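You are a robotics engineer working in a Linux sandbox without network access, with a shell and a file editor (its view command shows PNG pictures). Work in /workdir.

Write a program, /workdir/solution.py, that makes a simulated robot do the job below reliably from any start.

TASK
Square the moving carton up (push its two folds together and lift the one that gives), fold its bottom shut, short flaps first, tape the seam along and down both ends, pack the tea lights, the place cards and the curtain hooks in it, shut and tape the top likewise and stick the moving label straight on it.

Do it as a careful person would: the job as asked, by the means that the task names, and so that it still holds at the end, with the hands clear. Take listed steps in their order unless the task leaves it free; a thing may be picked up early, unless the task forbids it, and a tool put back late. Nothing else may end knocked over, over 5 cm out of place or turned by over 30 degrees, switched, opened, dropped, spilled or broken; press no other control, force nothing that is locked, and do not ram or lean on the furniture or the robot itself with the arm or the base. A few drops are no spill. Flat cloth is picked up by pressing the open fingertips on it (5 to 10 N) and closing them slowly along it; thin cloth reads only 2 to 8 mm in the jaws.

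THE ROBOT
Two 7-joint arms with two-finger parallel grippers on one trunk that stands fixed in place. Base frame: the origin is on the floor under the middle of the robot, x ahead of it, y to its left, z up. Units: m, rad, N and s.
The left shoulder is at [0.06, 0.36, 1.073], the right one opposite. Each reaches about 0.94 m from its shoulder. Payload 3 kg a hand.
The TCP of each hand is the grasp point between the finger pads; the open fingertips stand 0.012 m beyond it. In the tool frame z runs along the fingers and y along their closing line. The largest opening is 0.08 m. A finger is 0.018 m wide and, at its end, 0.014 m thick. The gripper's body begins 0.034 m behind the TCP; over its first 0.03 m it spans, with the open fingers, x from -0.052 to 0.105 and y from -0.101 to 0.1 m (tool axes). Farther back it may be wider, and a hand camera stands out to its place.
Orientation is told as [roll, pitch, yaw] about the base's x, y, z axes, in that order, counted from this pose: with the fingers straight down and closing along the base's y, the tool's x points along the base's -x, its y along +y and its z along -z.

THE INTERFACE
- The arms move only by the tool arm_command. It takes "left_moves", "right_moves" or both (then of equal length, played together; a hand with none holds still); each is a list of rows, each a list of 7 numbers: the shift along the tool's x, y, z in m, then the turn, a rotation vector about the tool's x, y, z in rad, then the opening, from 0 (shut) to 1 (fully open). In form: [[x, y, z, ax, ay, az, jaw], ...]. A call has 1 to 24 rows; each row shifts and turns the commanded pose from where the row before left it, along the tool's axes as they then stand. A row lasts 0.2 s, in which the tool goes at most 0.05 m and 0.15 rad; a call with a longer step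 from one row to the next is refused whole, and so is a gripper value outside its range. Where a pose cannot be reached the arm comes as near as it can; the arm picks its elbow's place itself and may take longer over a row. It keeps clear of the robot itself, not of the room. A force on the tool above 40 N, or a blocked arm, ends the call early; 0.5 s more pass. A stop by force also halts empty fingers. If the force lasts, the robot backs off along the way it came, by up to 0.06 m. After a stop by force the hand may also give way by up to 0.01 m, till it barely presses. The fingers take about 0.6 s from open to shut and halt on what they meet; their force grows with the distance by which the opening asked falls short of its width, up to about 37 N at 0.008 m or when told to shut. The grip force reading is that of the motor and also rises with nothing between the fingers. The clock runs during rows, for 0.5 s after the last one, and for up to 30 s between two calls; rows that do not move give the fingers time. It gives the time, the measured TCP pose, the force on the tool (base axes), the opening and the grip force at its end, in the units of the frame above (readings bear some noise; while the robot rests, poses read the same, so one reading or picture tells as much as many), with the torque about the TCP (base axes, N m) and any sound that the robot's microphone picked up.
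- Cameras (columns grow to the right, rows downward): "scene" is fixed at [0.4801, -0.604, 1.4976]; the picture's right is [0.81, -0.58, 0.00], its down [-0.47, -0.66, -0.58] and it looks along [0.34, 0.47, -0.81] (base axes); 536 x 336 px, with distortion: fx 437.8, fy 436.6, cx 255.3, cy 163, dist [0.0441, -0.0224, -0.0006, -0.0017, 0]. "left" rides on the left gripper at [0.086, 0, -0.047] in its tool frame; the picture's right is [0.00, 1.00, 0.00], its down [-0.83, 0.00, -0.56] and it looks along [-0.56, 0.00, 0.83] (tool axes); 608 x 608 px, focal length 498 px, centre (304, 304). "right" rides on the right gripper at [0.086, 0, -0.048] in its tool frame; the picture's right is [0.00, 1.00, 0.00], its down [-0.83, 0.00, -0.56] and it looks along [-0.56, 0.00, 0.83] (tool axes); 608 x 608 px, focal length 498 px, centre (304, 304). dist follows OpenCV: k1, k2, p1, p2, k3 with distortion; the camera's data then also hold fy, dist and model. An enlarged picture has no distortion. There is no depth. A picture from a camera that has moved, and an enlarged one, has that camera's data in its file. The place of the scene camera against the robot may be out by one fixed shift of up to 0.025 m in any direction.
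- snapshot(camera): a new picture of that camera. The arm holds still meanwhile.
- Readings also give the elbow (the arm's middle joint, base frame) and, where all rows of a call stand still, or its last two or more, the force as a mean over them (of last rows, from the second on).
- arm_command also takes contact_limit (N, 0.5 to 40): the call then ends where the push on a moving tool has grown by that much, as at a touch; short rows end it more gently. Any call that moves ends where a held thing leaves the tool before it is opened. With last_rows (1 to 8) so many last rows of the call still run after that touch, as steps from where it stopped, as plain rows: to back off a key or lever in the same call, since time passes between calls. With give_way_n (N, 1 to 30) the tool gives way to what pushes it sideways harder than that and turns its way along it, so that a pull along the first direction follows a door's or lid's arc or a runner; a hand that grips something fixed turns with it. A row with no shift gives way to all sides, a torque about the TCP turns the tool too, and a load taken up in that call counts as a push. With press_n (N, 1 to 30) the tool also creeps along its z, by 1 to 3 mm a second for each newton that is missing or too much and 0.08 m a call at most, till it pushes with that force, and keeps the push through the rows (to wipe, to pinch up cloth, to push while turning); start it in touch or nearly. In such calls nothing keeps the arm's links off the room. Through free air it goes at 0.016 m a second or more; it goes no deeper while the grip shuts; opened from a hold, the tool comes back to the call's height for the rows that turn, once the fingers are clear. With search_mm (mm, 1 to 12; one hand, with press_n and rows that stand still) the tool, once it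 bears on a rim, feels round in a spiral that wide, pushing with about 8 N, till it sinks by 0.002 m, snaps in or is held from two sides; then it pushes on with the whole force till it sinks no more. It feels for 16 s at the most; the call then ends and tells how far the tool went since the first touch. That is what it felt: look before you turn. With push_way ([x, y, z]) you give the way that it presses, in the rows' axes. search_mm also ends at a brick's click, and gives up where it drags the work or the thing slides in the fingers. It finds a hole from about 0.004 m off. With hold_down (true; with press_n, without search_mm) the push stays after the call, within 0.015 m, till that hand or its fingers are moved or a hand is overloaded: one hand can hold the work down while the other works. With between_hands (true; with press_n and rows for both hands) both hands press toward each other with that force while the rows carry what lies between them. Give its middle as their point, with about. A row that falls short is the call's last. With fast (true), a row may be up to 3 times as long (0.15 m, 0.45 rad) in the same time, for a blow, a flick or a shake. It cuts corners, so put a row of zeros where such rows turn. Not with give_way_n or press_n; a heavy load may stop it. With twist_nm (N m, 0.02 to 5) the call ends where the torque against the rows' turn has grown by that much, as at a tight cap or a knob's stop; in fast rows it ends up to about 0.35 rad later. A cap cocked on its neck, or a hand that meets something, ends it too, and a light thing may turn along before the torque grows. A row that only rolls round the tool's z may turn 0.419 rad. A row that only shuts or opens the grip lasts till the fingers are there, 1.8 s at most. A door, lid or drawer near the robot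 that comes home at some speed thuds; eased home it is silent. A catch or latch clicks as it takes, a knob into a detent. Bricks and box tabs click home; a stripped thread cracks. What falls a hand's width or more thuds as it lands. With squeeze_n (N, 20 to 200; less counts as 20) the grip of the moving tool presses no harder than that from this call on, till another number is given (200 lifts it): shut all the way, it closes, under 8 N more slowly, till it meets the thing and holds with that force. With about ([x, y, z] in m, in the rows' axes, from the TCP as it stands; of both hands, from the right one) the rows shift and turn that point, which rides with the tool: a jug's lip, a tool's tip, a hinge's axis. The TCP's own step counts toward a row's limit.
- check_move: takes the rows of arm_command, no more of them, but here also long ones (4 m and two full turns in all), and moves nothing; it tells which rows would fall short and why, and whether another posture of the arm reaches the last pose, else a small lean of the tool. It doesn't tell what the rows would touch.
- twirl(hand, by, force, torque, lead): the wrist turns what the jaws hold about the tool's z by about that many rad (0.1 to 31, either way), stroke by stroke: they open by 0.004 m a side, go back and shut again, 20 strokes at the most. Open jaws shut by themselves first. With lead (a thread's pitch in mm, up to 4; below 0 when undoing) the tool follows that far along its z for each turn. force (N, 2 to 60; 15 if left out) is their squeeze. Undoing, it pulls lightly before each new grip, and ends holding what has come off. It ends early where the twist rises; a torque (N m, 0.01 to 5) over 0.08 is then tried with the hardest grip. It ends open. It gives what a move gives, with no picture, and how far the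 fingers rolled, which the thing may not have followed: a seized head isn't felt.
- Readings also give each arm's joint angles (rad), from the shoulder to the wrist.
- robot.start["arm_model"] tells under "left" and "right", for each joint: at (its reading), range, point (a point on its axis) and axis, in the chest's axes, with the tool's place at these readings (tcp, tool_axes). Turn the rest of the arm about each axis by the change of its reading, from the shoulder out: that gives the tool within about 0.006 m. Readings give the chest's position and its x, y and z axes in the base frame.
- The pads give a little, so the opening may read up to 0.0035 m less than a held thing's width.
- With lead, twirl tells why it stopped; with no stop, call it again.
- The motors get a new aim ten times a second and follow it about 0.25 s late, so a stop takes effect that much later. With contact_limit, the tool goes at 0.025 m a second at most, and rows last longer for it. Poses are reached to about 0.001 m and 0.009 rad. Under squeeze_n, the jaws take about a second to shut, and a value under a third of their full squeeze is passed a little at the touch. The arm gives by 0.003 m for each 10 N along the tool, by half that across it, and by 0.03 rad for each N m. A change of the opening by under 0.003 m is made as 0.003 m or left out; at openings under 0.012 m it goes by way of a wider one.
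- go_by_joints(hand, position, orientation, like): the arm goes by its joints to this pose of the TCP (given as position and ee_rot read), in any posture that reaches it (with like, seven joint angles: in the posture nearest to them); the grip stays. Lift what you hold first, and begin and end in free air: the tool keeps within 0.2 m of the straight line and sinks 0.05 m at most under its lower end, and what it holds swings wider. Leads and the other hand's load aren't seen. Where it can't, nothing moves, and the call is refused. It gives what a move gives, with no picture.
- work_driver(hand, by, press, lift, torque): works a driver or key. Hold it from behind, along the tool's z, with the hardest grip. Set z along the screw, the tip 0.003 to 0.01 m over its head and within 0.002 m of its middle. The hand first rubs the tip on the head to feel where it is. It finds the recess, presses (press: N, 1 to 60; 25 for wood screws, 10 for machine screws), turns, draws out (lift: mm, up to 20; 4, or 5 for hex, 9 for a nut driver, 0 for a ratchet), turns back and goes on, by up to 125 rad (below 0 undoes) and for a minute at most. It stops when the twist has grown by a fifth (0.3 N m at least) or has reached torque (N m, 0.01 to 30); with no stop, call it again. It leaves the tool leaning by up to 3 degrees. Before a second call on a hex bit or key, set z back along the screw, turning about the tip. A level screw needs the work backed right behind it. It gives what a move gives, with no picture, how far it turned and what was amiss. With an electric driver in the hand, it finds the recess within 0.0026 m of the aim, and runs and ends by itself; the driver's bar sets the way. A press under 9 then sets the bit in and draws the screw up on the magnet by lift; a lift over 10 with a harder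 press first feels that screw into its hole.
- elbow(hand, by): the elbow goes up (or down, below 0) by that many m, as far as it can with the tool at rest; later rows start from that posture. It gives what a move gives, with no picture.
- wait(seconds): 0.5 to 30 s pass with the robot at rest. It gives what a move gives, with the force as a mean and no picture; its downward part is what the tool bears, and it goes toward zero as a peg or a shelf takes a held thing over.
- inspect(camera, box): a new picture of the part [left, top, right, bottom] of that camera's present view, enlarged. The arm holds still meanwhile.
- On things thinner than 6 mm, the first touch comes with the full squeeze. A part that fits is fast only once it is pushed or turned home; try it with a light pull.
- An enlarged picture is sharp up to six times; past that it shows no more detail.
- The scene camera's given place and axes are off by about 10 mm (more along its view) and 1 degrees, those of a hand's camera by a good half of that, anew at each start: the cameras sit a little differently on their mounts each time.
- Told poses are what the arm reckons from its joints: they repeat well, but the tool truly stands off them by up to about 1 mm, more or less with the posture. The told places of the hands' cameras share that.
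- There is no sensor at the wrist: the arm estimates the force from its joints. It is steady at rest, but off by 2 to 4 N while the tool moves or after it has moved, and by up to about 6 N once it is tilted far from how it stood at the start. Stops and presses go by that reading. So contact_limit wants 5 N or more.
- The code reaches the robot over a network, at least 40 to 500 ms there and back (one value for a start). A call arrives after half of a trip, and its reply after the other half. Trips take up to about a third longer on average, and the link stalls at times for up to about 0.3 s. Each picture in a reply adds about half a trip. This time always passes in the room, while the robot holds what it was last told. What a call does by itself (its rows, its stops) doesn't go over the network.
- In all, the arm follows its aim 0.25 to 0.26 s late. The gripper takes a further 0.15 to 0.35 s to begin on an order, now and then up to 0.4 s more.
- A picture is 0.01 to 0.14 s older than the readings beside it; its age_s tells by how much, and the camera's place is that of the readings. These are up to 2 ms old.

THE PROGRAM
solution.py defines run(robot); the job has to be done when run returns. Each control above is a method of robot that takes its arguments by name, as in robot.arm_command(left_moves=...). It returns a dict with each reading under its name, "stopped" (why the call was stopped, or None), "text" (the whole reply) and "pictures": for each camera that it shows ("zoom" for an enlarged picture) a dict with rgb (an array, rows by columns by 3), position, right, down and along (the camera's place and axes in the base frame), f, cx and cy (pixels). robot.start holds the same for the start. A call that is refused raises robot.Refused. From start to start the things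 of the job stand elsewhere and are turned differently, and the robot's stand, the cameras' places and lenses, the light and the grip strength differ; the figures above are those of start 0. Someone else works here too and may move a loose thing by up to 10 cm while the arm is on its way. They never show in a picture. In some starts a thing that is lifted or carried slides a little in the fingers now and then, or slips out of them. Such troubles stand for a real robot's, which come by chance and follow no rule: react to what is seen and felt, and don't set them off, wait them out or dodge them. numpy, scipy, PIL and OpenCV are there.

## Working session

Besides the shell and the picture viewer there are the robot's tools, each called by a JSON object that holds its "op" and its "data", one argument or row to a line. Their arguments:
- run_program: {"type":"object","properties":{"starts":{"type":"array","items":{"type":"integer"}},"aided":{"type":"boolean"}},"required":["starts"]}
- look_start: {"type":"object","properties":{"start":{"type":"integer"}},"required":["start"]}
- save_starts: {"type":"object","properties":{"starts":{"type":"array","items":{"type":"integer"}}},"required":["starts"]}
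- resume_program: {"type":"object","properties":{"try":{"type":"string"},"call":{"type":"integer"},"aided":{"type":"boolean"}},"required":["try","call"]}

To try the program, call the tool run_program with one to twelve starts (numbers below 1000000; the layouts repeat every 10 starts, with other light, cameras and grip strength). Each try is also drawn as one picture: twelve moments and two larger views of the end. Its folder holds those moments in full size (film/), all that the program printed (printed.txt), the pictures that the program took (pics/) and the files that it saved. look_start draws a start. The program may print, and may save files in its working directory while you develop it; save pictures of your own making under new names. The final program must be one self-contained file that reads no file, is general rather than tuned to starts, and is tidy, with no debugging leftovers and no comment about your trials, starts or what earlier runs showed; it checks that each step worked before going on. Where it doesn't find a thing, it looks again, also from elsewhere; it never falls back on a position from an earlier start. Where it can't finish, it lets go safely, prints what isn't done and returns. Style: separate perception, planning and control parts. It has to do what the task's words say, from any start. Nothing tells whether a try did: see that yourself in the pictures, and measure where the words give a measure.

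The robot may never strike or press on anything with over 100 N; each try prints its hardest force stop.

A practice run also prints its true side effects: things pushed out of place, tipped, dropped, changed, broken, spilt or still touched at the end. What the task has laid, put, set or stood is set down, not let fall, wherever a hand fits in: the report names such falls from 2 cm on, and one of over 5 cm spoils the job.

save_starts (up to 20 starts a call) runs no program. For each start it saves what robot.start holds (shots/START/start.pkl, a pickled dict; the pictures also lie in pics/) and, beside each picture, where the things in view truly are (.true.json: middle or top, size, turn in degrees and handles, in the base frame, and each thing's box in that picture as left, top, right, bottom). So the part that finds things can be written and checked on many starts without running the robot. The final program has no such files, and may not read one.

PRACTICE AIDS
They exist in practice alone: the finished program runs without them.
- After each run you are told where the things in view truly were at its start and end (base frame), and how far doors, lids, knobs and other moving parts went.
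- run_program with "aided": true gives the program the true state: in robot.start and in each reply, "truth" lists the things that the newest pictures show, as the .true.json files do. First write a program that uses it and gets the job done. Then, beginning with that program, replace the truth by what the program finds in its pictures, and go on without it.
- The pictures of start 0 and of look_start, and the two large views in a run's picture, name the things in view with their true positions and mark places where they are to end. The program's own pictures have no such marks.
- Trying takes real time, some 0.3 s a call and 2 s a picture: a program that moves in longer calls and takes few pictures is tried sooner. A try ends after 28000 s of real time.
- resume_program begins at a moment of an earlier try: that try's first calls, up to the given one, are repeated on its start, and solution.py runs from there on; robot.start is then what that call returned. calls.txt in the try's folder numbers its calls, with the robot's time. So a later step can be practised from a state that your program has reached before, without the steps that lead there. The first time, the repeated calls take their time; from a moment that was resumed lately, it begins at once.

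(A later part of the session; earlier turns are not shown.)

```bash
cd /workdir; sed -n 1,460p dev/src/4_job.py
```

```text
# ---------------------------------------------------------------------------
# The job
# ---------------------------------------------------------------------------

# Viewpoints (target, azimuth, pitch, distance) that cover the table between them.
SURVEY = [{'left': ((0.76, 0.10, 0.76), 0, 58, 0.52), 'right': ((0.76, -0.42, 0.76), -35, 55, 0.48)},
          {'left': ((0.76, 0.12, 0.76), 40, 55, 0.45), 'right': ((0.78, -0.34, 0.76), 0, 56, 0.55)},
          {'left': ((0.70, 0.13, 0.76), 0, 60, 0.29), 'right': ((0.80, -0.50, 0.76), 0, 60, 0.29)},
          {'left': ((0.74, 0.02, 0.76), -50, 70, 0.46), 'right': ((0.74, -0.25, 0.76), 50, 70, 0.48)},
          {'left': ((0.86, -0.05, 0.80), -20, 45, 0.52), 'right': ((0.86, -0.28, 0.80), 20, 45, 0.52)},
          {'left': ((0.78, -0.05, 0.76), -55, 44, 0.55), 'right': ((0.78, -0.25, 0.76), 55, 44, 0.55)}]
GUN_SEARCH = ((0.70, -0.62, 0.76), 0, 65, 0.56), ((0.72, -0.42, 0.76), 30, 65, 0.56), ((0.84, -0.32, 0.76), 70, 58, 0.56)
LOOKOUTS = (55, 47), (35, 55), (70, 55)  # azimuth and pitch
ASIDE = shift(0.45, 0.5, 1.15) @ down(-X)
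SAFE_HEIGHT = TABLE + 0.32
SPLAYED = {LEFT: -28, RIGHT: -28}
SHUT = dict.fromkeys(FLAPS, 90)
SETTING_TIME = 20  # s: a fold that is held springs back less
ATTEMPTS = 6


def ensure(condition, complaint):
    if not condition:
        raise Trouble(complaint)


class Job:
    """The steps of the job. Each checks its outcome and can be begun again after a mishap."""

    def __init__(self, robot):
        self.arms = Arms(robot)
        self.mount = {hand: np.eye(4) for hand in HANDS}
        self.scene = self.flat = self.carton = None
        self.work = self.standing_spot = self.gun_home = self.gun_aside = None
        self.gun_grip, self.weakness = GUN_GRIP, 0.0
        self.taken = {}  # for each hand that holds a thing, the pose at which it can put it back
        self.packed = {}  # the packs in the carton and their sizes as they lie
        self.has_label = False
        self.failures = 0

    def steps(self):
        def closing(side):
            return [(f'fold the far short {side} flap', partial(self.crease, FAR)),
                    (f'fold the near short {side} flap', partial(self.crease, NEAR)),
                    (f'catch the short {side} flaps under a long one', self.tuck_short_flaps),
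                    (f'fold the long {side} flaps', self.fold_long_flaps),
                    (f'tape the {side}', self.tape)]

        return [('look round', self.survey),
                ('make room for the carton', self.make_room),
                ('square the carton up', self.square_up),
                ('bring the carton to the working place', partial(self.keep_at_work, 0.012)),
                *closing('bottom'),
                ('lay the tape gun aside', lambda: self.lay_gun(self.gun_aside)),
                ('turn the carton over', self.turn_over),
                ('spread the long flaps', self.splay),
                *((f'pack the {name}', partial(self.pack, name)) for name in PACK_SIZES),
                *closing('top'),
                ('put the tape gun back', lambda: self.lay_gun(self.gun_home)),
                ('stick the label on', self.label)]

    def do(self):
        steps = self.steps()
        for index, (name, step) in enumerate(steps):
            if not self.persist(name, step):
                self.give_up()
                print('Not done:', '; '.join(name for name, _ in steps[index:]))
                return
        print('The carton is packed, taped and labelled.')

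    def persist(self, name, step):
        """Do a step, going back to a safe start after each mishap; tell whether it worked."""
        self.failures = 0
        while self.failures < ATTEMPTS:
            try:
                if self.failures:
                    self.recover()
                    if self.carton:
                        self.see_carton()
                step()
                return True
            except Trouble as trouble:
                print(f'Could not {name}: {trouble}')
                self.failures += 1
                self.has_label &= not isinstance(trouble, Slipped)
        return False

    def recover(self):
        """Bring both hands clear of everything and put back what they still hold, except for the label."""
        arms = self.arms
        for hand in HANDS:
            with suppress(Trouble):
                if norm(arms.force(hand)) > 15:
                    arms.move(**{hand: frame(0.01 * unit(arms.force(hand))) @ arms.aim[hand]}, speed=0.005, slack=None)
            with suppress(Trouble):
                if hand not in self.taken:
                    arms.grip(hand, np.clip((arms.gap(hand) + 0.016) / OPENING, arms.jaw[hand], 1))
                    arms.move(**{hand: arms.aim[hand] @ shift(z=-0.025)}, speed=0.01, slack=0.05)
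        for hand in HANDS:
            with suppress(Trouble):
                lift = max(SAFE_HEIGHT - arms.aim[hand][2, 3], 0)
                arms.move(**{hand: raised(arms.aim[hand], lift)}, speed=0.02, slack=0.05)
        for hand, pose in list(self.taken.items()):
            with suppress(Trouble):
                if arms.gap(hand) > 0.005:
                    if hand == 'right' and not points_down(arms.aim[hand]):
                        self.withdraw_gun()
                    self.set_down(hand, pose)
                elif not self.has_label:
                    del self.taken[hand]

    def give_up(self):
        self.recover()
        for hand, pose in list(self.taken.items()):
            with suppress(Trouble):
                self.set_down(hand, pose)

    # -- looking

    def look(self, *hands, scale=1.0):
        state = {hand: (self.arms.pose(hand), self.arms.gap(hand)) for hand in HANDS}
        return [View(self.arms.picture(hand), hand, state, self.mount[hand], scale) for hand in hands or HANDS]

    def seek(self, finder, target, hands=HANDS):
        """Look for a thing from one lookout after another, till the finder finds it."""
        complaint = 'no lookout is within reach'
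        for lookout in LOOKOUTS:
            try:
                with suppress(OutOfReach):
                    for hand in hands[::-1]:
                        self.arms.swing(hand, vantage(hand, target, *lookout))
                    return finder(self.look(*hands))
            except NotSeen as miss:
                complaint = str(miss)
        raise NotSeen(complaint)

    def at_work(self, finder, hands=HANDS):
        return self.seek(finder, place(self.work) + 0.14 * Z, hands)

    def see_carton(self, flaps=None):
        """Find the carton again, some of its flaps being expected at new angles."""
        self.carton = self.at_work(partial(find_carton, guess=self.carton.folded(flaps or {})))
        return self.carton

    def carton_boxes(self):
        return self.carton.boxes() if self.carton else []

    def glance(self, held_flaps):
        """Find the carton's place again with the left camera, while the right hand is at work."""
        found = self.at_work(partial(find_carton, guess=self.carton.folded(held_flaps)), ['left'])
        self.carton = replace(found, upper=self.carton.upper)

    def survey(self):
        views = []
        for spots in SURVEY:
            self.arms.together([{hand: viewpoint(target, azimuth - 5 * SIDE[hand] * self.failures, pitch, distance)
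                                 for hand, (target, azimuth, pitch, distance) in spots.items()}], hold=1)
            views += self.look()
        self.mount, self.scene, self.flat = find_all(views)
        self.work = plan_work_place(self.scene)
        self.standing_spot = plan_standing_spot(self.work, self.scene)

    # -- taking and setting down

    def take(self, hand, name, least, most):
        """Shut the fingers on a thing whose thickness lies between two bounds."""
        ensure(least <= self.arms.grip(hand, 0.0) <= most, f'the fingers missed the {name}')
        self.taken[hand] = self.arms.aim[hand]

    def let_go(self, hand, room=0.02):
        self.arms.grip(hand, min((self.arms.gap(hand) + room) / OPENING, 1))
        del self.taken[hand]

    def set_down(self, hand, pose):
        arms = self.arms
        height = np.clip(arms.aim[hand][2, 3] - pose[2, 3], 0.02, 0.26)
        way = turning_way(hand, arms.aim[hand], raised(pose, height)) if points_down(arms.aim[hand]) else [raised(pose, height)]
        arms.move(**{hand: [*way, raised(pose, min(height, 0.03))]}, speed=0.025, turn_speed=6)
        arms.move(**{hand: raised(pose, -0.002)}, speed=0.005, hold=1, contact_limit=10)
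        self.let_go(hand)
        arms.move(**{hand: raised(pose, 0.2)}, slack=0.02)

    # -- squaring up

    def see_flat(self):
        self.flat = self.seek(lambda views: find(views, 'flat carton', self.flat, 0.12, 20), place(self.flat))

    def drag_flat(self, goal):
        arms, press = self.arms, shift(z=0.014) @ down(-X)
        arms.swing('right', raised(self.flat @ press, 0.15))
        arms.move(right=raised(self.flat @ press, 0.02), jaws={'right': 1.0})
        arms.move(right=self.flat @ press, speed=0.005, hold=6, press_n=8)
        held = inv(self.flat) @ arms.aim['right']
        arms.move(right=goal @ held, speed=0.008, turn_speed=2.5, press_n=8)
        arms.move(right=raised(arms.aim['right'], 0.15), speed=0.02)
        self.flat = goal

    def make_room(self):
        """Slide the gun aside and the flat carton to where both hands get at its folds."""
        self.see_flat()
        goal = plan_flat_place(self.flat, self.scene)
        self.gun_aside = plan_gun_place(self.scene, [self.flat, goal], self.standing_spot, self.work)
        if apart(self.gun_aside, self.scene.gun)[0] > 0.005:
            self.lay_gun(self.gun_aside, 0.004)
            self.see_flat()
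        for _ in range(3):
            if min(flat_margins(self.flat, self.scene)) > -0.007:
                return
            self.drag_flat(goal)
            self.see_flat()
        ensure(min(flat_margins(self.flat, self.scene)) > -0.012, 'the hands would not get at the folds')

    def pinch_flat(self):
        """Push the two folds together and lift the one that gives."""
        arms, flat, wide = self.arms, self.flat, FLAT_WIDTH + 0.011
        for hand, pose in flat_grip(flat, wide + 0.01, height=0.14).items():
            arms.swing(hand, pose)
        arms.together([flat_grip(flat, wide, height=0.016)], speed=0.03, jaws={'left': 0.6, 'right': 0.0}, hold=3)
        arms.trim()
        found = find(self.look(scale=0.5), 'flat carton', flat, 0.01, 3, least=0.28)
        ensure(abs(apply(inv(flat), place(found))[1]) < 0.007, 'it has been moved')
        arms.lower(**flat_grip(flat, wide))
        arms.together([flat_grip(flat, SQUEEZED)], speed=0.003)
        arms.require_squeeze(7)
        arms.together([flat_grip(flat, PINCHED, lift=0.085)], speed=0.003)

    def open_and_stand(self):
        """Open the pinched carton past square, lift it, roll it onto its flaps and set it down."""
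        arms, flat, spot = self.arms, self.flat, self.standing_spot
        path = [rocking_grip(flat, *station) for station in OPENING_STATIONS]
        for part in (path[:5], path[5:8], path[8:]):
            arms.together(part, speed=0.008, turn_speed=3, hold=1)
        arms.require_squeeze(5)
        firm = diagonal(OVERFOLD) - FIRM
        middle = flat @ shift(y=np.mean([apply(inv(flat), place(pose))[1] for pose in path[-1].values()]))
        arms.together([level_grip(middle, 0.2, firm, 0)], speed=0.008, turn_speed=3)
        arms.together([level_grip(spot, ROLLING_HEIGHT, firm, 0)], speed=0.015, turn_speed=4)
        arms.together([level_grip(spot, ROLLING_HEIGHT, firm, roll) for roll in span(10, 90, 10)], turn_speed=5)
        arms.together([level_grip(spot, STANDING + 0.003, firm)], speed=0.012, hold=2)
        self.carton = Carton(spot @ shift(z=STANDING) @ rz(51), corner=100)
        arms.together([level_grip(spot, STANDING + 0.001, RELEASED)], speed=0.008, hold=2)
        arms.together([level_grip(spot, STANDING + 0.06, RELEASED + 0.01),
                       level_grip(spot, STANDING + 0.2, RELEASED + 0.03, 60)], slack=0.05)

    def square_up(self):
        if self.carton is None:
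            if self.failures:
                self.make_room()
            self.pinch_flat()
            self.open_and_stand()
        ensure(abs(self.see_carton().corner - 90) < 20, 'it does not stay square')

    def keep_at_work(self, slack):
        """If the carton stands off the working place, slide it there by its right flap."""
        arms = self.arms
        goal = raised(self.work, self.carton.pose[2, 3] - TABLE)
        for slides_left in (3, 2, 1, 0):
            carton = self.carton
            distance, angle = apart(carton.pose, goal)
            if distance < slack and angle < 300 * slack:
                return
            ensure(slides_left, 'the carton does not stay at the working place')
            grip = carton.flap_box(RIGHT).pose @ shift(z=0.015) @ down(-X)
            arms.move(right=[grip @ shift(z=-0.09), grip], jaws={'right': 0.5})
            arms.grip('right', 0.0)
            held = inv(carton.pose) @ grip
            arms.move(right=[between(carton.pose, goal, share) @ held for share in span(0, 1, 0.15)],
                      speed=0.015, turn_speed=4.5, hold=2)
            self.carton = replace(carton, pose=goal)
            arms.grip('right', 0.5)
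            arms.move(right=arms.aim['right'] @ shift(z=-0.1))
            self.see_carton()

    # -- flaps

    def crease(self, flap):
        approach, arc = crease_path(self.carton, flap)
        self.arms.move(right=approach, jaws={'right': 0.0})
        self.arms.move(right=arc, speed=0.008)
        self.arms.wait(SETTING_TIME)
        self.arms.move(right=raised(arc[-1], 0.15), speed=0.025)
        ensure(self.see_carton({flap: 59}).upper[flap] > 45, 'it stands up again')

    def tuck_short_flaps(self):
        """Hold the short flaps down and catch them under the left long flap."""
        self.keep_at_work(0.025)
        arms, face = self.arms, self.carton.face
        arms.move(right=[short_flap_hold(face, 0.15), short_flap_hold(face, 0.06)], jaws={'right': 1.0})
        arms.move(right=short_flap_hold(face), speed=0.008, hold=2)
        self.glance({NEAR: 90, FAR: 90})
        face = self.carton.face
        approach = beside_long_flap(face, 'left')
        push = [long_flap_push(face, 'left', angle) for angle in span(self.carton.upper[LEFT] - 10, 75, 5)]
        arms.move(left=approach, jaws={'left': 0.0})
        arms.move(left=push, speed=0.008)
        arms.wait(SETTING_TIME)
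        arms.move(left=[long_flap_push(face, 'left', angle) for angle in (45, 20)] + approach[::-1], speed=0.02)
        arms.move(right=[fingertips(face, 0, -0.015, 0.03, -27), fingertips(face, 0, -0.025, 0.15, -27)], speed=0.02)
        ensure(self.see_carton({NEAR: 86, FAR: 86, LEFT: 38}).upper[LEFT] > 25, 'the long flap stands up again')

    def fold_long_flaps(self):
        """Press the left long flap flat, which holds the carton, and push the right one over."""
        if self.carton.upper[RIGHT] < 20:
            self.keep_at_work(0.02)
        arms, face, (left, right) = self.arms, self.carton.face, self.carton.upper[LEFT:]
        above = [raised(long_flap_press(face, left, 0.03), 0.08), long_flap_press(face, left, 0.015)]
        press = [long_flap_press(face, angle) for angle in span(left, 90, 5)]
        arms.move(left=above, jaws={'left': 0.6})
        arms.move(left=press + [long_flap_press(face, 90, -0.0025)], speed=0.006, hold=2)
        face = face @ shift(-0.02)
        approach = beside_long_flap(face, 'right')
        arms.move(right=approach, jaws={'right': 0.0})
        arms.move(right=[long_flap_push(face, 'right', angle) for angle in span(right - 10, 88, 5)], speed=0.008)
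        arms.wait(SETTING_TIME)
        arms.move(right=[long_flap_push(face, 'right', angle) for angle in (60, 45, 25)] + approach[::-1], speed=0.02)
        arms.move(left=press[::-2] + above[::-1], speed=0.015)
        ensure(min(self.see_carton({LEFT: 50, RIGHT: 50}).upper[LEFT:]) > 40, 'they stand up again')

    # -- the tape gun

    def see_gun(self):
        """Look at the gun from close by, after searching the table if it is not where it was."""
        def close_up():
            gun = self.scene.gun
            self.arms.swing('right', viewpoint(apply(gun, (-0.05, -0.13, 0)), wrap(heading(gun) + 90, 180), 58, 0.36))
            return find_gun(self.look('right'), gun, 0.12, 30)[0]

        self.arms.grip('right', 0.8)
        try:
            self.scene.gun = close_up()
        except (NotSeen, OutOfReach):
            views = []
            for target, azimuth, pitch, distance in GUN_SEARCH:
                self.arms.swing('right', viewpoint(target, azimuth - 4 * self.failures, pitch, distance))
                views += self.look('right')
            self.scene.gun = find_stray_gun(views, self.carton_boxes())
            with suppress(OutOfReach):
                self.scene.gun = close_up()

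    def take_gun(self, grip):
        arms, pose = self.arms, self.scene.gun @ grip
        arms.move(right=[*turning_way('right', arms.aim['right'], raised(pose, 0.22)), raised(pose, 0.05)])
        arms.lower(right=pose)
        self.take('right', 'tape gun', 0.019, 0.025)
        self.gun_grip, self.weakness = grip, weakness(arms.grip_force('right'))
        if self.gun_home is None:
            self.gun_home = self.scene.gun
        arms.move(right=raised(pose, 0.02), speed=0.005)

    def take_gun_somehow(self, grips):
        grips = [grip for grip in grips if can_take_gun(self.scene.gun, grip, self.carton_boxes())]
        ensure(grips, 'the hand cannot get at the gun')
        self.take_gun(grips[0])

    def turn_gun_over(self):
        """Lift the gun by its tail, so that it swings between the fingers, and lay it down the other way up."""
        arms = self.arms
        self.take_gun_somehow(TAIL_GRIPS)
        arms.move(right=raised(self.taken['right'], HANGING), speed=0.015)
        self.scene.gun = shift(self.scene.table_edge + 0.22, self.work[1, 3] - 0.3, GUN_HEIGHT) @ rz(-45)
        swing, descent = laying_over(self.scene.gun, self.gun_grip)
        self.taken['right'] = descent[-1]
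        arms.move(right=[*turning_way('right', arms.aim['right'], swing[0]), *swing], speed=0.02, turn_speed=5)
        arms.move(right=descent, speed=0.01, hold=1)
        self.let_go('right')
        arms.move(right=raised(descent[-1], 0.2))
        self.see_gun()
        ensure(not upside_down(self.scene.gun), 'the gun still lies upside down')

    def lay_gun(self, goal, slack=0.02):
        """Lay the gun down at a place, from the hand or from where it lies."""
        def lies_within(limit):
            self.see_gun()
            distance, angle = apart(self.scene.gun @ GUN_GRIP, goal @ GUN_GRIP)
            return distance < limit and angle < 10

        if 'right' not in self.taken:
            if lies_within(slack):
                return
            if upside_down(self.scene.gun):
                self.turn_gun_over()
            self.take_gun_somehow([grip for grip in GUN_GRIPS if can_take_gun(goal, grip)])
            if self.carton:
                self.arms.move(right=raised(self.taken['right'], 0.25), speed=0.025, slack=0.02)
        self.scene.gun = goal
        self.set_down('right', goal @ self.gun_grip)
        ensure(lies_within(0.02), 'it does not lie in its place')

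    def gun(self, x, height, slant, twist=0.0, rise=0.0):
        return gun_at(self.carton.face, x, height + self.weakness * rise, slant) @ self.gun_grip @ rz(self.weakness * twist)

    def check_gun_grip(self):
        """Look from the left at how the gun sits in the right hand, and allow for it."""
        arms = self.arms
        arms.grip('left', 1.0)
        arms.swing('left', viewpoint(apply(self.carton.face, (0.08, 0, 0.11)), -42, 29, 0.42))
        self.gun_grip = inv(find_held_gun(self.look('left'), arms.pose('right'), GUN_GRIP)) @ arms.pose('right')
        self.taken['right'] = self.scene.gun @ self.gun_grip
        distance, angle = apart(self.gun_grip, GUN_GRIP)
        ensure(distance < 0.015 and angle < 4 + 2 * self.failures, 'the gun has slid too far in the fingers')

    def withdraw_gun(self):
        """Lift the gun off the carton and bring it out to the right, the arm in its usual posture."""
        arms = self.arms
        height = place(inv(self.carton.face) @ arms.aim['right'] @ inv(self.gun_grip))[2]
        arms.move(right=[raised(arms.aim['right'], max(0.08 - height, 0)), shift(y=-0.2) @ self.gun(0.0, 0.09, 40)],
                  speed=0.03, slack=0.02)
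        arms.swing('right', raised(arms.aim['right'], 0.02))

    # -- taping

    def draw_gun(self, stations):
        """Roll the gun through some stations and tell what was heard."""
        self.arms.move(right=[self.gun(*station) for station in stations], speed=0.004, turn_speed=3, hold=1, slack=None)
        return self.arms.listen()

    def start_tape(self):
        """While the left hand holds the long flaps shut, roll the tape up the far end and onto the seam."""
        arms, face = self.arms, self.carton.face
        first = min(*self.carton.upper[LEFT:], 42)
        arms.move(left=[shift(y=0.08) @ long_flap_hold(face, first, 0.07)[0], long_flap_hold(face, first, 0.05),
                        long_flap_hold(face, first, 0.012)])
        arms.move(left=[long_flap_hold(face, angle) for angle in span(first, 90, 8)] + [long_flap_hold(face, 90, -0.008)],
                  speed=0.005, hold=2)
        arms.move(right=[self.gun(*station) for station in TAPE_APPROACH], speed=0.02)
        self.draw_gun(TAPE_START)
        sounds = [self.draw_gun(stroke) for stroke in (*TAPE_FAR_END, TAPE_FAR_EDGE)]
        arms.move(left=[long_flap_hold(face, 90, 0.05), shift(y=0.1) @ long_flap_hold(face, 90, 0.12)[0]], speed=0.03)
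        return sounds

    def finish_tape(self):
        """While the left hand holds the carton, roll the tape along the seam and down the near end, and part it."""
        arms, face = self.arms, self.carton.face
        arms.move(left=[shift(y=0.08) @ side_hold(face, 0.1), side_hold(face, 0.02)], jaws={'left': 1.0})
        arms.move(left=side_hold(face, -0.009), speed=0.005, hold=2)
        sounds = [self.draw_gun(stroke) for stroke in TAPE_SEAM]
        sounds.append(self.draw_gun(TAPE_NEAR_EDGE).replace('rip', '') + self.draw_gun(TAPE_NEAR_END))
        self.draw_gun(TAPE_STOP)
        arms.move(right=[self.gun(*station) for station in TAPE_PARTING], speed=0.012, hold=2)
        ensure('snap' in arms.listen(), 'the tape did not part')
        arms.move(left=[side_hold(face, 0.03), shift(y=0.08) @ side_hold(face, 0.1)])
        return sounds

    def tape(self):
        """The tape rips off the roll wherever it sticks, and snaps where the strip ends."""
        arms = self.arms
        self.see_gun()
        if apart(self.scene.gun, self.gun_aside)[1] > 45 or not can_take_gun(self.scene.gun, GUN_GRIP, self.carton.boxes()):
            self.lay_gun(self.gun_aside)
        self.take_gun(GUN_GRIP)
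        arms.move(right=raised(arms.aim['right'], 0.18), speed=0.025)
        arms.move(right=[shift(y=-0.15) @ self.gun(0.08, 0.12, 40), self.gun(END + 0.012, 0.08, 75),
                         self.gun(END + 0.012, 0.08, UPRIGHT)], speed=0.03, turn_speed=6, hold=1)
        self.check_gun_grip()
        self.glance({})
        sounds = self.start_tape()
        with suppress(NotSeen):
            self.glance(SHUT)
        sounds += self.finish_tape()
        self.carton = self.carton.folded(SHUT)
```

```bash
cd /workdir; sed -n 460,640p dev/src/4_job.py; cat dev/gunlog.py dev/edge.py dev/two.py dev/fin.py
```

```text
        self.carton = self.carton.folded(SHUT)
        self.withdraw_gun()
        ensure(all('rip' in heard and 'snap' not in heard for heard in sounds), 'the strip did not stick all the way')
        self.glance({})
        self.at_work(lambda views: find(views, 'tape', self.carton.top, 0.012, 2), ['left'])

    # -- turning over

    def roll_twice(self):
        """Two quarter turns between both hands; the carton rests on its end in between."""
        arms, work, tight = self.arms, self.work, -0.006
        ground = self.carton.pose @ shift(z=-STANDING)
        arms.together([wall_grip(ground, 0, *offsets) for offsets in ((0.1, 0.04), (0, 0.03), (0, 0.008))],
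                      jaws=dict.fromkeys(HANDS, 0.5))
        arms.together([wall_grip(ground, 0, 0, tight)], speed=0.005, hold=2)
        arms.require_squeeze(7)
        arms.together([wall_grip(ground, 0, 0.012, tight), wall_grip(work, 0, 0.012, tight)], speed=0.01)
        arms.together([wall_grip(work, roll, 0.012, tight) for roll in span(10, 90, 10)] + [wall_grip(work, 90, 0, tight)],
                      speed=0.01, turn_speed=6, hold=2)
        arms.together([wall_grip(work, 90, 0, 0.012)], speed=0.01)
        arms.together([wall_grip(work, 90, 0, 0.012, True)])
        arms.together([wall_grip(work, 90, 0, tight, True)], speed=0.005, hold=2)
        arms.require_squeeze(7)
        arms.together([wall_grip(work, roll, 0.012, tight, True) for roll in span(90, 180, 10)], speed=0.01, turn_speed=6)
        self.carton = Carton(work @ shift(z=CLOSED), self.carton.corner, lower=self.carton.upper)
        arms.together([wall_grip(work, 180, 0, tight, True)], speed=0.005, hold=2)
        arms.together([wall_grip(work, 180, 0, 0.02, True)], speed=0.01)
        arms.together([wall_grip(work, 180, 0.18, 0.04, True)])

    def turn_over(self):
        if not any(self.see_carton().lower):
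            self.roll_twice()
            self.see_carton()

    # -- packing

    def splay(self):
        """Bend the long flaps outward, so that the hand fits into the carton."""
        self.bring_near('tea lights')
        arms, face = self.arms, self.see_carton().face
        arms.together([splay_grip(face, *spot) for spot in ((0.1, 0.16), (0.055, 0.11), (0.055, 0.06))],
                      jaws=dict.fromkeys(HANDS, 0.0))
        arms.together([splay_grip(face, *spot) for spot in ((0.08, 0.06), (0.10, 0.056), (0.115, 0.048), (0.128, 0.036))],
                      speed=0.01, hold=2)
        arms.together([splay_grip(face, 0.10, 0.06), splay_grip(face, 0.10, 0.16)], speed=0.02)
        ensure(max(self.see_carton(SPLAYED).upper[LEFT:]) < -15, 'they spring back')

    def see_packs(self, wanted):
        """Find the wanted pack again, and the others as far as they show."""
        packs, board, others = self.scene.packs, self.scene.board, [feeder_box(self.scene.label), *self.carton.boxes()]

        def near_their_places(views):
            for name in packs.keys() - {wanted}:
                with suppress(NotSeen):
                    packs[name] = find_pack(views, name, packs[name], 0.12, 90, others)
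            return require_footing(find_pack(views, wanted, packs[wanted], 0.12, 90, others), board)

        middle = apply(board.pose, (-0.09, 0, 0))
        try:
            packs[wanted] = self.seek(near_their_places, middle, ['left'])
        except NotSeen:
            middle = (middle + place(self.work)) / 2
            packs[wanted] = self.seek(lambda views: find_stray_pack(views, wanted, middle, board, others), middle)

    def pick(self, name, hand, pose):
        """Take a pack, after a look from close above, and make sure that it sits in the grip as planned."""
        arms, seen = self.arms, self.scene.packs[name]
        if hand == 'right':
            arms.swing('left', ASIDE)
        else:
            arms.swing('right', vantage('right', place(self.work) + 0.14 * Z, *LOOKOUTS[0]))
        arms.swing(hand, raised(pose, 0.22))
        arms.move(**{hand: raised(pose, 0.085)}, jaws={hand: 1.0}, hold=1)
        pack = self.scene.packs[name] = find_pack(self.look(hand, scale=0.4), name, seen, 0.06, 45, ())
        ensure(apart(pack.pose, seen.pose)[0] < 0.012, f'the {name} have been moved')
        pose, width = pack.pose @ inv(seen.pose) @ pose, pack.size[1]
        arms.move(**{hand: (raised(pose, 0.04), (width + 0.02) / OPENING)}, speed=0.015)
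        arms.lower(**{hand: pose})
        self.take(hand, name, width - 0.004, width + 0.003 + 0.02 * abs(pose[2, 1]))
        held = find_gripped_pack(self.look(hand, scale=0.25), name, pack)
        ensure(abs(apply(inv(pack.pose), place(held))[0]) < 0.012, f'the {name} are off the middle of the grip')

    def bring_near(self, name):
        """See to it that the right hand can take a pack from beside the spread flaps, and tell that grasp."""
        for relays_left in (2, 1, 0):
            self.see_packs(name)
            others, flaps = self.scene.obstacles(without=name), self.carton.folded(SPLAYED).boxes()
            grasp = plan_grasp(STOWING_GRASPS, self.scene.packs[name], others + flaps)
            if grasp:
                return grasp
            grasp = plan_grasp(ALL_GRASPS, self.scene.packs[name], others + self.carton.boxes(), 0.003 - 0.002 * self.failures)
            ensure(grasp and relays_left, f'the hands cannot get at the {name}')
            self.pick(name, *grasp)
            hand, pack = grasp[0], self.scene.packs[name]
            goal = plan_relay(hand, pack, self.taken[hand], self.scene.board, others[1:] + flaps)
            self.arms.move(**{hand: raised(self.taken[hand], 0.11)}, speed=0.025)
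            self.set_down(hand, goal.pose @ inv(pack.pose) @ self.taken[hand])
            self.scene.packs[name] = goal

    def stow(self, name, under):
        arms, size = self.arms, self.scene.packs[name].size
        path = stow_path(self.carton, size, under)
        above = raised(self.taken['right'], path[0][2, 3] - self.taken['right'][2, 3])
        arms.move(right=[above, *turning_way('right', above, path[0])], speed=0.03, turn_speed=6)
        arms.move(right=path[1:], speed=0.01, turn_speed=4.5, hold=1)
        self.let_go('right', 0.009)
        arms.move(right=[path[-1] @ shift(z=-0.018), *path[-3::-1]], speed=0.015, turn_speed=6)

    def lies_inside(self, name, under):
        """Whether the pack shows in the carton, at its near end or on the pile in its middle."""
        size = self.scene.packs[name].size
        spot = shift(-0.065 if under is None else 0, 0, PLY / 2 - SHORT_HINGE + (under or 0) + size[2] / 2)
        guess = Box(self.carton.pose @ spot @ rz(90), size)
        with suppress(NotSeen):
            return bool(self.at_work(lambda views: find_pack(views, name, guess, 0.07, 90, self.carton.boxes())))
        return False

    def pack(self, name):
        """The first pack goes to the near end; the others are piled up in the middle, where the hand fits."""
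        under = sum(size[2] - 0.002 for size in list(self.packed.values())[1:]) if self.packed else None
        if not (self.failures and self.lies_inside(name, under)):
            self.pick(name, *self.bring_near(name))
            self.stow(name, under)
            self.see_carton()
            ensure(self.lies_inside(name, under), 'they do not show in the carton')
        self.packed[name] = self.scene.packs.pop(name).size

    # -- labelling

    def peel_label(self):
        arms = self.arms
        arms.move(left=viewpoint(place(self.scene.label), -20 - 10 * self.failures, 46, 0.3), jaws={'left': 1.0}, hold=1)
        self.scene.label = find(self.look('left', scale=0.7), 'label', self.scene.label, 0.1, 25)
        end = self.scene.label @ shift(-LABEL_SIZE[0] / 2)
        arms.move(left=[label_grip(end, -0.025, 0.1), label_grip(end, -0.025, 0)], jaws={'left': 0.35})
        arms.move(left=label_grip(end, 0.011, 0), speed=0.01)
        arms.move(left=(label_grip(end, 0.011, 0.006), 0.0), speed=0.002)
        self.take('left', 'label', 0.0001, 0.012)
        self.has_label = True
        arms.move(left=label_grip(end, 0.068, 0.115, 48), speed=0.005)
        arms.move(left=label_grip(end, 0.0, 0.2), speed=0.025)

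    def lay_label(self, surface):
        """Lay the label's free end down, pin it with the right hand and let the other end go."""
        arms = self.arms
        arms.move(left=[label_grip(surface, 0.006, 0.14), label_grip(surface, 0.006, 0.095)], speed=0.025, hold=2)
        arms.swing('right', label_dab(surface @ shift(y=-0.2), 0.05, 0.1))
        arms.move(left=[label_grip(surface, *spot) for spot in LABEL_LAYING], speed=0.005, hold=2)
        arms.move(right=[label_dab(surface, 0.05, 0.05), label_dab(surface, 0.03, 0.01)], jaws={'right': 0.4}, speed=0.03)
        arms.move(right=label_dab(surface, 0.03, -0.004), speed=0.004, hold=2)
        del self.taken['left']
        self.has_label = False
        arms.move(left=[(label_grip(surface, -0.037, 0.026), 0.1), (label_grip(surface, -0.036, 0.03), 0.2)],
                  speed=0.005, hold=3)
        arms.move(left=label_grip(surface, -0.065, 0.03), speed=0.003)
        arms.move(left=[shift(y=0.15) @ label_grip(surface, -0.065, 0.04), shift(y=0.22) @ label_grip(surface, -0.065, 0.14)],
                  speed=0.03)
        arms.swing('left', ASIDE)

    def press_label(self, surface):
        arms = self.arms
        for x in (0.045, 0.015, -0.015, -0.045):
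            arms.move(right=[raised(arms.aim['right'], 0.012), label_dab(surface, x, 0.008)], speed=0.015)
            arms.move(right=label_dab(surface, x, -0.004), speed=0.004, hold=1)
        arms.move(right=raised(arms.aim['right'], 0.15))

    def label(self):
        surface = self.see_carton().top @ shift(y=0.04)
        if not self.has_label:
            self.peel_label()
        self.lay_label(surface)
        self.press_label(surface)
        stuck = self.at_work(lambda views: find(views, 'label', surface, 0.04, 20))
        if apart(stuck, surface)[1] > 5:
            print('The label is not quite straight.')


def run(robot):
    Job(robot).do()
def gun_line(self):
    REC.snapshot(camera='scene'); face = self.carton.face; G = inv(face) @ self.arms.pose('right') @ inv(self.gun_grip)
    line = '     roller est (%.0f %.0f %.0f) slant %.1f gap %.4f %.0fN' % (*(place(G) * 1000), np.degrees(np.arctan2(-G[2, 1], G[0, 1])), self.arms.gap('right'), self.arms.grip_force('right'))
    if REC.fresh.get('red tape gun') == REC.calls:
        t = REC.truth['red tape gun']; h, c = apply(inv(face), t['handles'][0]), apply(inv(face), t['centre'])
        def mk(p): return gun_at(np.eye(4), p[0], p[1], p[2] * 100)
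        p = least_squares(lambda p: np.r_[(apply(mk(p), (-0.034, -0.2366, 0)) - h)[[0, 2]], (apply(mk(p), (-0.0512, -0.1431, 0)) - c)[[0, 2]]], [0, 0, 0.6]).x
        line += ' true (%.0f %.0f) slant %.1f y %.0f %.0f' % (p[0] * 1000, p[1] * 1000, p[2] * 100, h[1] * 1000, c[1] * 1000)
    line += ' q4 %.2f off %.1f M %.2f' % (self.arms.reply['right_joint angles'][3], np.degrees(turn_between(self.arms.aim['right'], self.arms.pose('right')))[2], self.arms.reply['right_torque'][1])
    t = REC.truth['moving carton']; print(line, 'cx', t['centre'][0], ' ' * 36)
def wrapped(f):
    def roll(self, *a, **k):
        r = f(self, *a, **k); n = len(LOG); gun_line(self); LOG[n:] = [LOG[-1][:-37] + ' F%s %s' % (np.round(self.arms.force('right')).astype(int), r.replace('heard: ', ''))]; return r
    return roll
Job.draw_gun = wrapped(Job.draw_gun)

_dg = Job.draw_gun
def dg(self, st):
    return ''.join(_dg(self, [s]) for s in st)
Job.draw_gun = dg
ATTEMPTS = 1
_ens = ensure
def ensure(c, m):
    if 'slid too far' not in m: _ens(c, m)
def finale(job):
    C = job.carton; a = job.arms
    with suppress(Trouble):
        a.swing('right', viewpoint(apply(C.face, (-0.112, 0, -0.03)), 25, 30, 0.3)); job.look('right')
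    for az, pitch in ((150, 55), (135, 55), (120, 55), (110, 50)):
        with suppress(Trouble):
            a.swing('right', viewpoint(apply(C.face, (0.112, 0, -0.03)), az, pitch, 0.25)); job.look('right'); break
    with suppress(Trouble):
        a.swing('right', vantage('right', place(job.work) + 0.14 * Z, 55, 47))
```

```bash
cd /workdir; grep 'roller\|snap\|Could\|held' runs/104_start78/log.txt | cut -c1-220 | head -50; ls runs | tail -30; ls start0/pics; cat start0/pics/000_scene.true.json 2>/dev/null | head -80
```

```text
  held gun p1 s0.69 [  0.   -1.3 -17.9] -5.7 true [  0.   -0.7 -20.4] -6.1
     roller est (117 0 -48) slant 86.2 gap 0.0226 true (127 -50) slant 83.3 q4 1.39 off [-0.4  0.  -1.3] c [ 0.654 -0.142] 178.0 F[ 8 -3 -5] 
     roller est (115 -0 -24) slant 86.3 gap 0.0229 true (125 -27) slant 83.1 q4 1.39 off [-0.3 -0.2 -1.2] c [ 0.654 -0.142] 178.0 F[ 8 -2 -6] 
     roller est (113 -0 -1) slant 86.2 gap 0.0229 true (125 -3) slant 82.7 q4 1.38 off [-0.4 -0.2 -1.2] c [ 0.653 -0.142] 178.0 F[ 7 -2 -7] 
     roller est (49 2 12) slant 83.1 gap 0.0288 true (107 14) slant 66.0 q4 1.75 off [-0.4  0.1 -0.8] c [ 0.654 -0.142] 178.0 F[ 5 -2  3] rip
     roller est (-3 1 11) slant 79.5 gap 0.0276 true (47 14) slant 64.9 q4 2.00 off [ 0.  -0.1 -0.6] c [ 0.654 -0.143] 178.0 F[5 0 4] rip, rip
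     roller est (-52 -0 10) slant 79.2 gap 0.0276 true (-3 14) slant 64.9 q4 2.18 off [-0.1 -0.3 -0.8] c [ 0.654 -0.143] 178.0 F[ 4 -2  4] rip, rip
     roller est (-107 0 10) slant 67.7 gap 0.0242 true (-85 14) slant 61.3 q4 2.52 off [-0.2  0.  -0.3] c [ 0.654 -0.143] 178.0 F[ 4 -1  3] rip, riprip
     roller est (-130 -1 -8) slant 34.3 gap 0.0229 true (-136 -18) slant 37.8 q4 3.00 off [ 0.2 -0.3  0.3] c [ 0.655 -0.143] 178.0 F[ 4 -1 -5] rip
     roller est (-117 0 -32) slant 29.0 gap 0.0232 true (-124 -45) slant 33.4 q4 3.00 off [ 0.2 -0.1  1. ] c [ 0.655 -0.143] 178.0 F[ 1 -1 -5] 
     roller est (-116 -0 -46) slant 28.9 gap 0.0232 true (-123 -59) slant 33.2 q4 2.99 off [ 0.2 -0.1  0.8] c [ 0.655 -0.143] 178.0 F[ 1 -1 -6] 
Could not tape the bottom: the tape did not part
   #269 withdraw_gun:1841  r F[ 4 -3 -4] e[0 1 0] snap
092_start50
092_start53
092_start81
092_start82
092_start84
092_start85
092_start86
092_start87
093_start50
094_start85
095_start53
096_start53
096_start82
096_start84
096_start85
096_start88
096_start89
096_start96
096_start97
097_start82
098_start78
099_start78
100_start78
101_start78
102_start78
103_start78
104_start78
105_start78
106_start78
107_start78
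000_left.json
000_left.png
000_right.json
000_right.png
000_scene.json
000_scene.png
```

```bash
cd /workdir; for r in 105 106 107; do echo == $r; grep 'roller\|snap\|Could\|held' runs/${r}_start78/log.txt | sed 's/roller est//; s/  */ /g' | cut -c1-170 | head -24; done; grep -l 'roller est' runs/*/log.txt
```

```text
== 105
 held gun p1 s0.72 [ 0. -1.9 -18.1] -5.8 true [ -0. -1.3 -19.7] -6.0
 (74 4 -37) slant 99.6 gap 0.0279 21N true (127 -52) slant 83.3 q4 1.39 off [-0.5 0.2 -1.6] c [ 0.654 -0.142] 178.0 F[ 9 -3 -5] rip
 (67 5 -12) slant 101.1 gap 0.0288 21N true (124 -30) slant 83.8 q4 1.39 off [-0.5 0.2 -1.7] c [ 0.654 -0.142] 178.0 F[ 8 -2 -5] rip
 (58 6 15) slant 103.6 gap 0.0304 21N true (123 -6) slant 83.2 q4 1.38 off [-0.5 0.1 -2. ] c [ 0.653 -0.142] 178.0 F[ 9 -2 -7] rip
 (52 0 10) slant 82.3 gap 0.0298 21N true (119 11) slant 62.7 q4 1.75 off [-0.8 -0.2 -1.5] c [ 0.654 -0.142] 178.0 F[ 8 -2 -2] rip
 #244 start_tape:1872 snap thud
 (-5 -1 8) slant 80.1 gap 0.0220 20N true (-5 -4) slant 80.6 q4 2.01 off [ 0.2 -0.2 0. ] c [ 0.136 -0.536] -126.0 F[ 3 -1 -6] snap, thud
 (-55 0 7) slant 80.0 gap 0.0220 20N true (-53 -5) slant 80.0 q4 2.18 off [ 0.1 -0.2 0. ] c [ 0.136 -0.536] -126.0 F[ 4 -1 -4] 
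 (-109 1 8) slant 68.1 gap 0.0220 21N true (-106 -4) slant 68.7 q4 2.52 off [0.2 0.1 0. ] c [ 0.136 -0.536] -126.0 F[ 4 -1 -6] 
 (-130 0 -9) slant 34.3 gap 0.0220 21N true (-119 -14) slant 34.0 q4 3.00 off [ 0.2 -0.1 0.3] c [ 0.136 -0.536] -126.0 F[ 4 -2 -6] 
 (-93 -0 4) slant 15.8 gap 0.0220 21N true (-81 1) slant 15.9 q4 2.99 off [0.3 0.2 0.1] c [ 0.136 -0.536] -126.0 F[ 4 -3 -4] 
 (-90 -1 -5) slant 14.1 gap 0.0220 21N true (-79 -8) slant 14.1 q4 2.99 off [ 0.2 0.1 -0.1] c [ 0.136 -0.536] -126.0 F[ 4 -3 -4] 
Could not tape the bottom: the tape did not part
== 106
 held gun p1 s0.68 [ -0. -5.3 -42.5] -7.3 true [ -0. -5. -43.2] -7.1
 (117 -2 -49) slant 86.2 gap 0.0223 21N true (125 -51) slant 83.9 q4 1.38 off [-0.6 -0.2 -1.2] c [ 0.654 -0.142] 178.0 F[ 8 -3 -5] 
 (75 3 -32) slant 99.6 gap 0.0276 21N true (124 -48) slant 84.3 q4 1.38 off [-0.6 -0. -1.5] c [ 0.654 -0.142] 178.0 F[ 9 -2 -5] rip
 (69 4 -6) slant 101.3 gap 0.0285 21N true (125 -25) slant 83.7 q4 1.37 off [-0.9 -0.1 -1.4] c [ 0.653 -0.142] 178.0 F[ 9 -2 -6] 
 (63 4 21) slant 102.7 gap 0.0295 21N true (123 0) slant 83.7 q4 1.37 off [-0.8 0.1 -1.6] c [ 0.653 -0.143] 178.0 F[ 9 -2 -6] 
 (54 5 35) slant 103.8 gap 0.0288 21N true (110 12) slant 86.0 q4 1.38 off [-0.3 0.1 -0.6] c [ 0.654 -0.142] 178.0 F[ 7 -2 -3] 
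 #246 draw_gun:1859 l F[ 1 1 11] e[ 0 -1 8] snap
 (35 5 29) slant 103.9 gap 0.0220 21N true (31 21) slant 104.5 q4 1.47 off [ 0.1 -0.1 0.2] c [ 0.654 -0.142] 178.0 F[ 3 -2 -5] snap
 (22 2 22) slant 91.4 gap 0.0223 21N true (16 14) slant 93.0 q4 1.73 off [-0. 0.4 0.4] c [ 0.654 -0.142] 178.0 F[ 6 -3 14] 
 (-12 1 21) slant 82.7 gap 0.0220 21N true (-12 13) slant 83.0 q4 2.00 off [-0.3 0.6 -0.7] c [ 0.654 -0.141] 178.0 F[ 5 -3 19] rip
 (-50 1 16) slant 78.8 gap 0.0239 21N true (-29 13) slant 72.7 q4 2.18 off [-0.6 0.8 -1.1] c [ 0.654 -0.141] 178.0 F[ 5 -2 16] rip
 (-107 0 9) slant 67.7 gap 0.0248 21N true (-79 14) slant 59.7 q4 2.52 off [-0.2 0.4 -0.2] c [ 0.655 -0.142] 178.0 F[ 6 -2 1] riprip, rip
 (-128 -1 6) slant 51.4 gap 0.0239 21N true (-108 14) slant 45.1 q4 2.81 off [-0.2 -0.1 -0.5] c [ 0.655 -0.142] 178.0 F[ 4 -1 1] rip
 (-127 1 -3) slant 33.1 gap 0.0242 21N true (-109 13) slant 25.8 q4 3.01 off [-0.5 0.2 -0.8] c [ 0.655 -0.142] 178.0 F[ 4 -2 -1] 
 (-113 -0 -5) slant 27.4 gap 0.0242 21N true (-96 15) slant 19.6 q4 3.02 off [-0.1 0.1 -0.7] c [ 0.655 -0.142] 178.0 F[ 2 -2 0] 
 (-96 -1 20) slant 17.9 gap 0.0220 20N true (-91 19) slant 17.6 q4 3.01 off [0.2 0.2 0.2] c [ 0.655 -0.142] 178.0 F[ 4 -2 -4] 
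 (-91 -2 10) slant 14.0 gap 0.0223 21N true (-84 15) slant 12.2 q4 3.01 off [-0.6 -0.3 -1. ] c [ 0.655 -0.142] 178.0 F[ 3 -3 1] rip
 (-88 -1 -0) slant 12.4 gap 0.0232 22N true (-78 16) slant 6.8 q4 3.00 off [-0.7 -0.1 -1.2] c [ 0.655 -0.142] 178.0 F[ 2 -3 -1] 
Could not tape the bottom: the tape did not part
 #280 withdraw_gun:1851 r F[ 3 -2 -6] e[ 1 -1 0] snap
== 107
 held gun p1 s0.73 [ -0. -2. -14.] -4.7 true [ 0. -1.6 -16.9] -5.3
 (117 -0 -47) slant 86.0 gap 0.0226 20N true (124 -50) slant 83.9 y 1 1 q4 1.39 off -1.4 M -0.54 cx 0.654 F[ 8 -3 -5] rip
 (90 2 -39) slant 95.0 gap 0.0260 21N true (125 -49) slant 83.8 y 2 -0 q4 1.38 off -1.4 M -0.68 cx 0.654 F[10 -2 -5] 
 (65 6 -27) slant 103.5 gap 0.0298 21N true (125 -48) slant 83.8 y 2 -1 q4 1.39 off -1.6 M -0.93 cx 0.653 F[10 -1 -5] 
 (55 7 -21) slant 106.9 gap 0.0313 21N true (123 -47) slant 84.6 y 2 -2 q4 1.39 off -1.8 M -1.13 cx 0.653 F[10 -1 -6] 
 (45 8 8) slant 110.1 gap 0.0335 21N true (122 -24) slant 84.3 y 3 -4 q4 1.39 off -2.1 M -1.15 cx 0.653 F[12 -2 -7] rip
 (35 10 38) slant 113.3 gap 0.0357 21N true (123 -1) slant 83.8 y 3 -4 q4 1.38 off -2.5 M -1.30 cx 0.652 F[12 -2 -7] 
 (109 0 -0) slant 87.2 gap 0.0232 21N true (126 -16) slant 82.5 y 1 -2 q4 1.39 off -0.2 M -0.23 cx 0.654 F[ 5 -1 -5] 
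 (107 0 16) slant 86.6 gap 0.0232 21N true (124 0) slant 81.9 y 1 -2 q4 1.40 off -0.8 M -0.48 cx 0.654 F[ 7 -2 -5] 
 (91 0 13) slant 86.3 gap 0.0251 21N true (125 -3) slant 76.8 y 1 -2 q4 1.49 off -1.0 M -0.63 cx 0.653 F[ 8 -1 -4] 
 (54 1 12) slant 82.2 gap 0.0298 21N true (123 3) slant 62.6 y 2 -2 q4 1.74 off -1.7 M -0.96 cx 0.654 F[ 9 -1 -3] 
 #256 start_tape:1872 r F[ 4 -2 -5] e[1 0 1] snap thud
 (-4 1 10) slant 82.2 gap 0.0220 21N true (0 -12) slant 81.9 y 0 -3 q4 1.97 off 0.1 M 0.17 cx 0.22 F[ 5 -2 -5] snap, thud
 (-54 -0 10) slant 82.2 gap 0.0220 21N true (-50 -12) slant 81.9 y -2 -4 q4 2.14 off 0.1 M 0.22 cx 0.22 F[ 4 0 -3] 
 (-109 -0 10) slant 80.2 gap 0.0220 21N true (-107 -12) slant 80.6 y -1 -5 q4 2.35 off 0.2 M 0.28 cx 0.22 F[ 4 -1 -5] 
 (-128 -0 12) slant 70.0 gap 0.0220 21N true (-120 -9) slant 70.0 y -1 -4 q4 2.54 off 0.0 M 0.21 cx 0.22 F[ 3 -2 -4] 
 (-128 -1 3) slant 52.0 gap 0.0220 21N true (-114 -14) slant 51.9 y -1 -5 q4 2.77 off -0.0 M 0.31 cx 0.22 F[ 4 -4 -4] 
 (-128 -1 -9) slant 34.4 gap 0.0220 21N true (-111 -22) slant 34.5 y -1 -5 q4 2.96 off 0.4 M 0.30 cx 0.22 F[ 4 0 -4] 
 (-113 -1 -9) slant 28.2 gap 0.0220 21N true (-93 -19) slant 28.1 y -1 -5 q4 2.96 off 0.2 M 0.33 cx 0.22 F[ 4 -1 -5] 
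 (-97 -1 15) slant 19.3 gap 0.0220 21N true (-76 8) slant 18.9 y -2 -3 q4 2.96 off 0.2 M 0.29 cx 0.22 F[ 5 -1 -6] 
 (-92 -1 0) slant 16.6 gap 0.0220 21N true (-71 -6) slant 16.4 y -2 -3 q4 2.95 off 0.1 M 0.27 cx 0.22 F[ 6 -1 -6] 
 (-88 -2 -9) slant 14.5 gap 0.0220 21N true (-67 -15) slant 14.6 y -2 -3 q4 2.94 off -0.1 M 0.33 cx 0.22 F[ 5 -2 -5] 
Could not tape the bottom: the tape did not part
runs/087_start79/log.txt
runs/088_start79/log.txt
runs/089_start79/log.txt
runs/090_start79/log.txt
runs/091_start79/log.txt
runs/093_start50/log.txt
runs/104_start78/log.txt
runs/105_start78/log.txt
runs/106_start78/log.txt
runs/107_start78/log.txt
```

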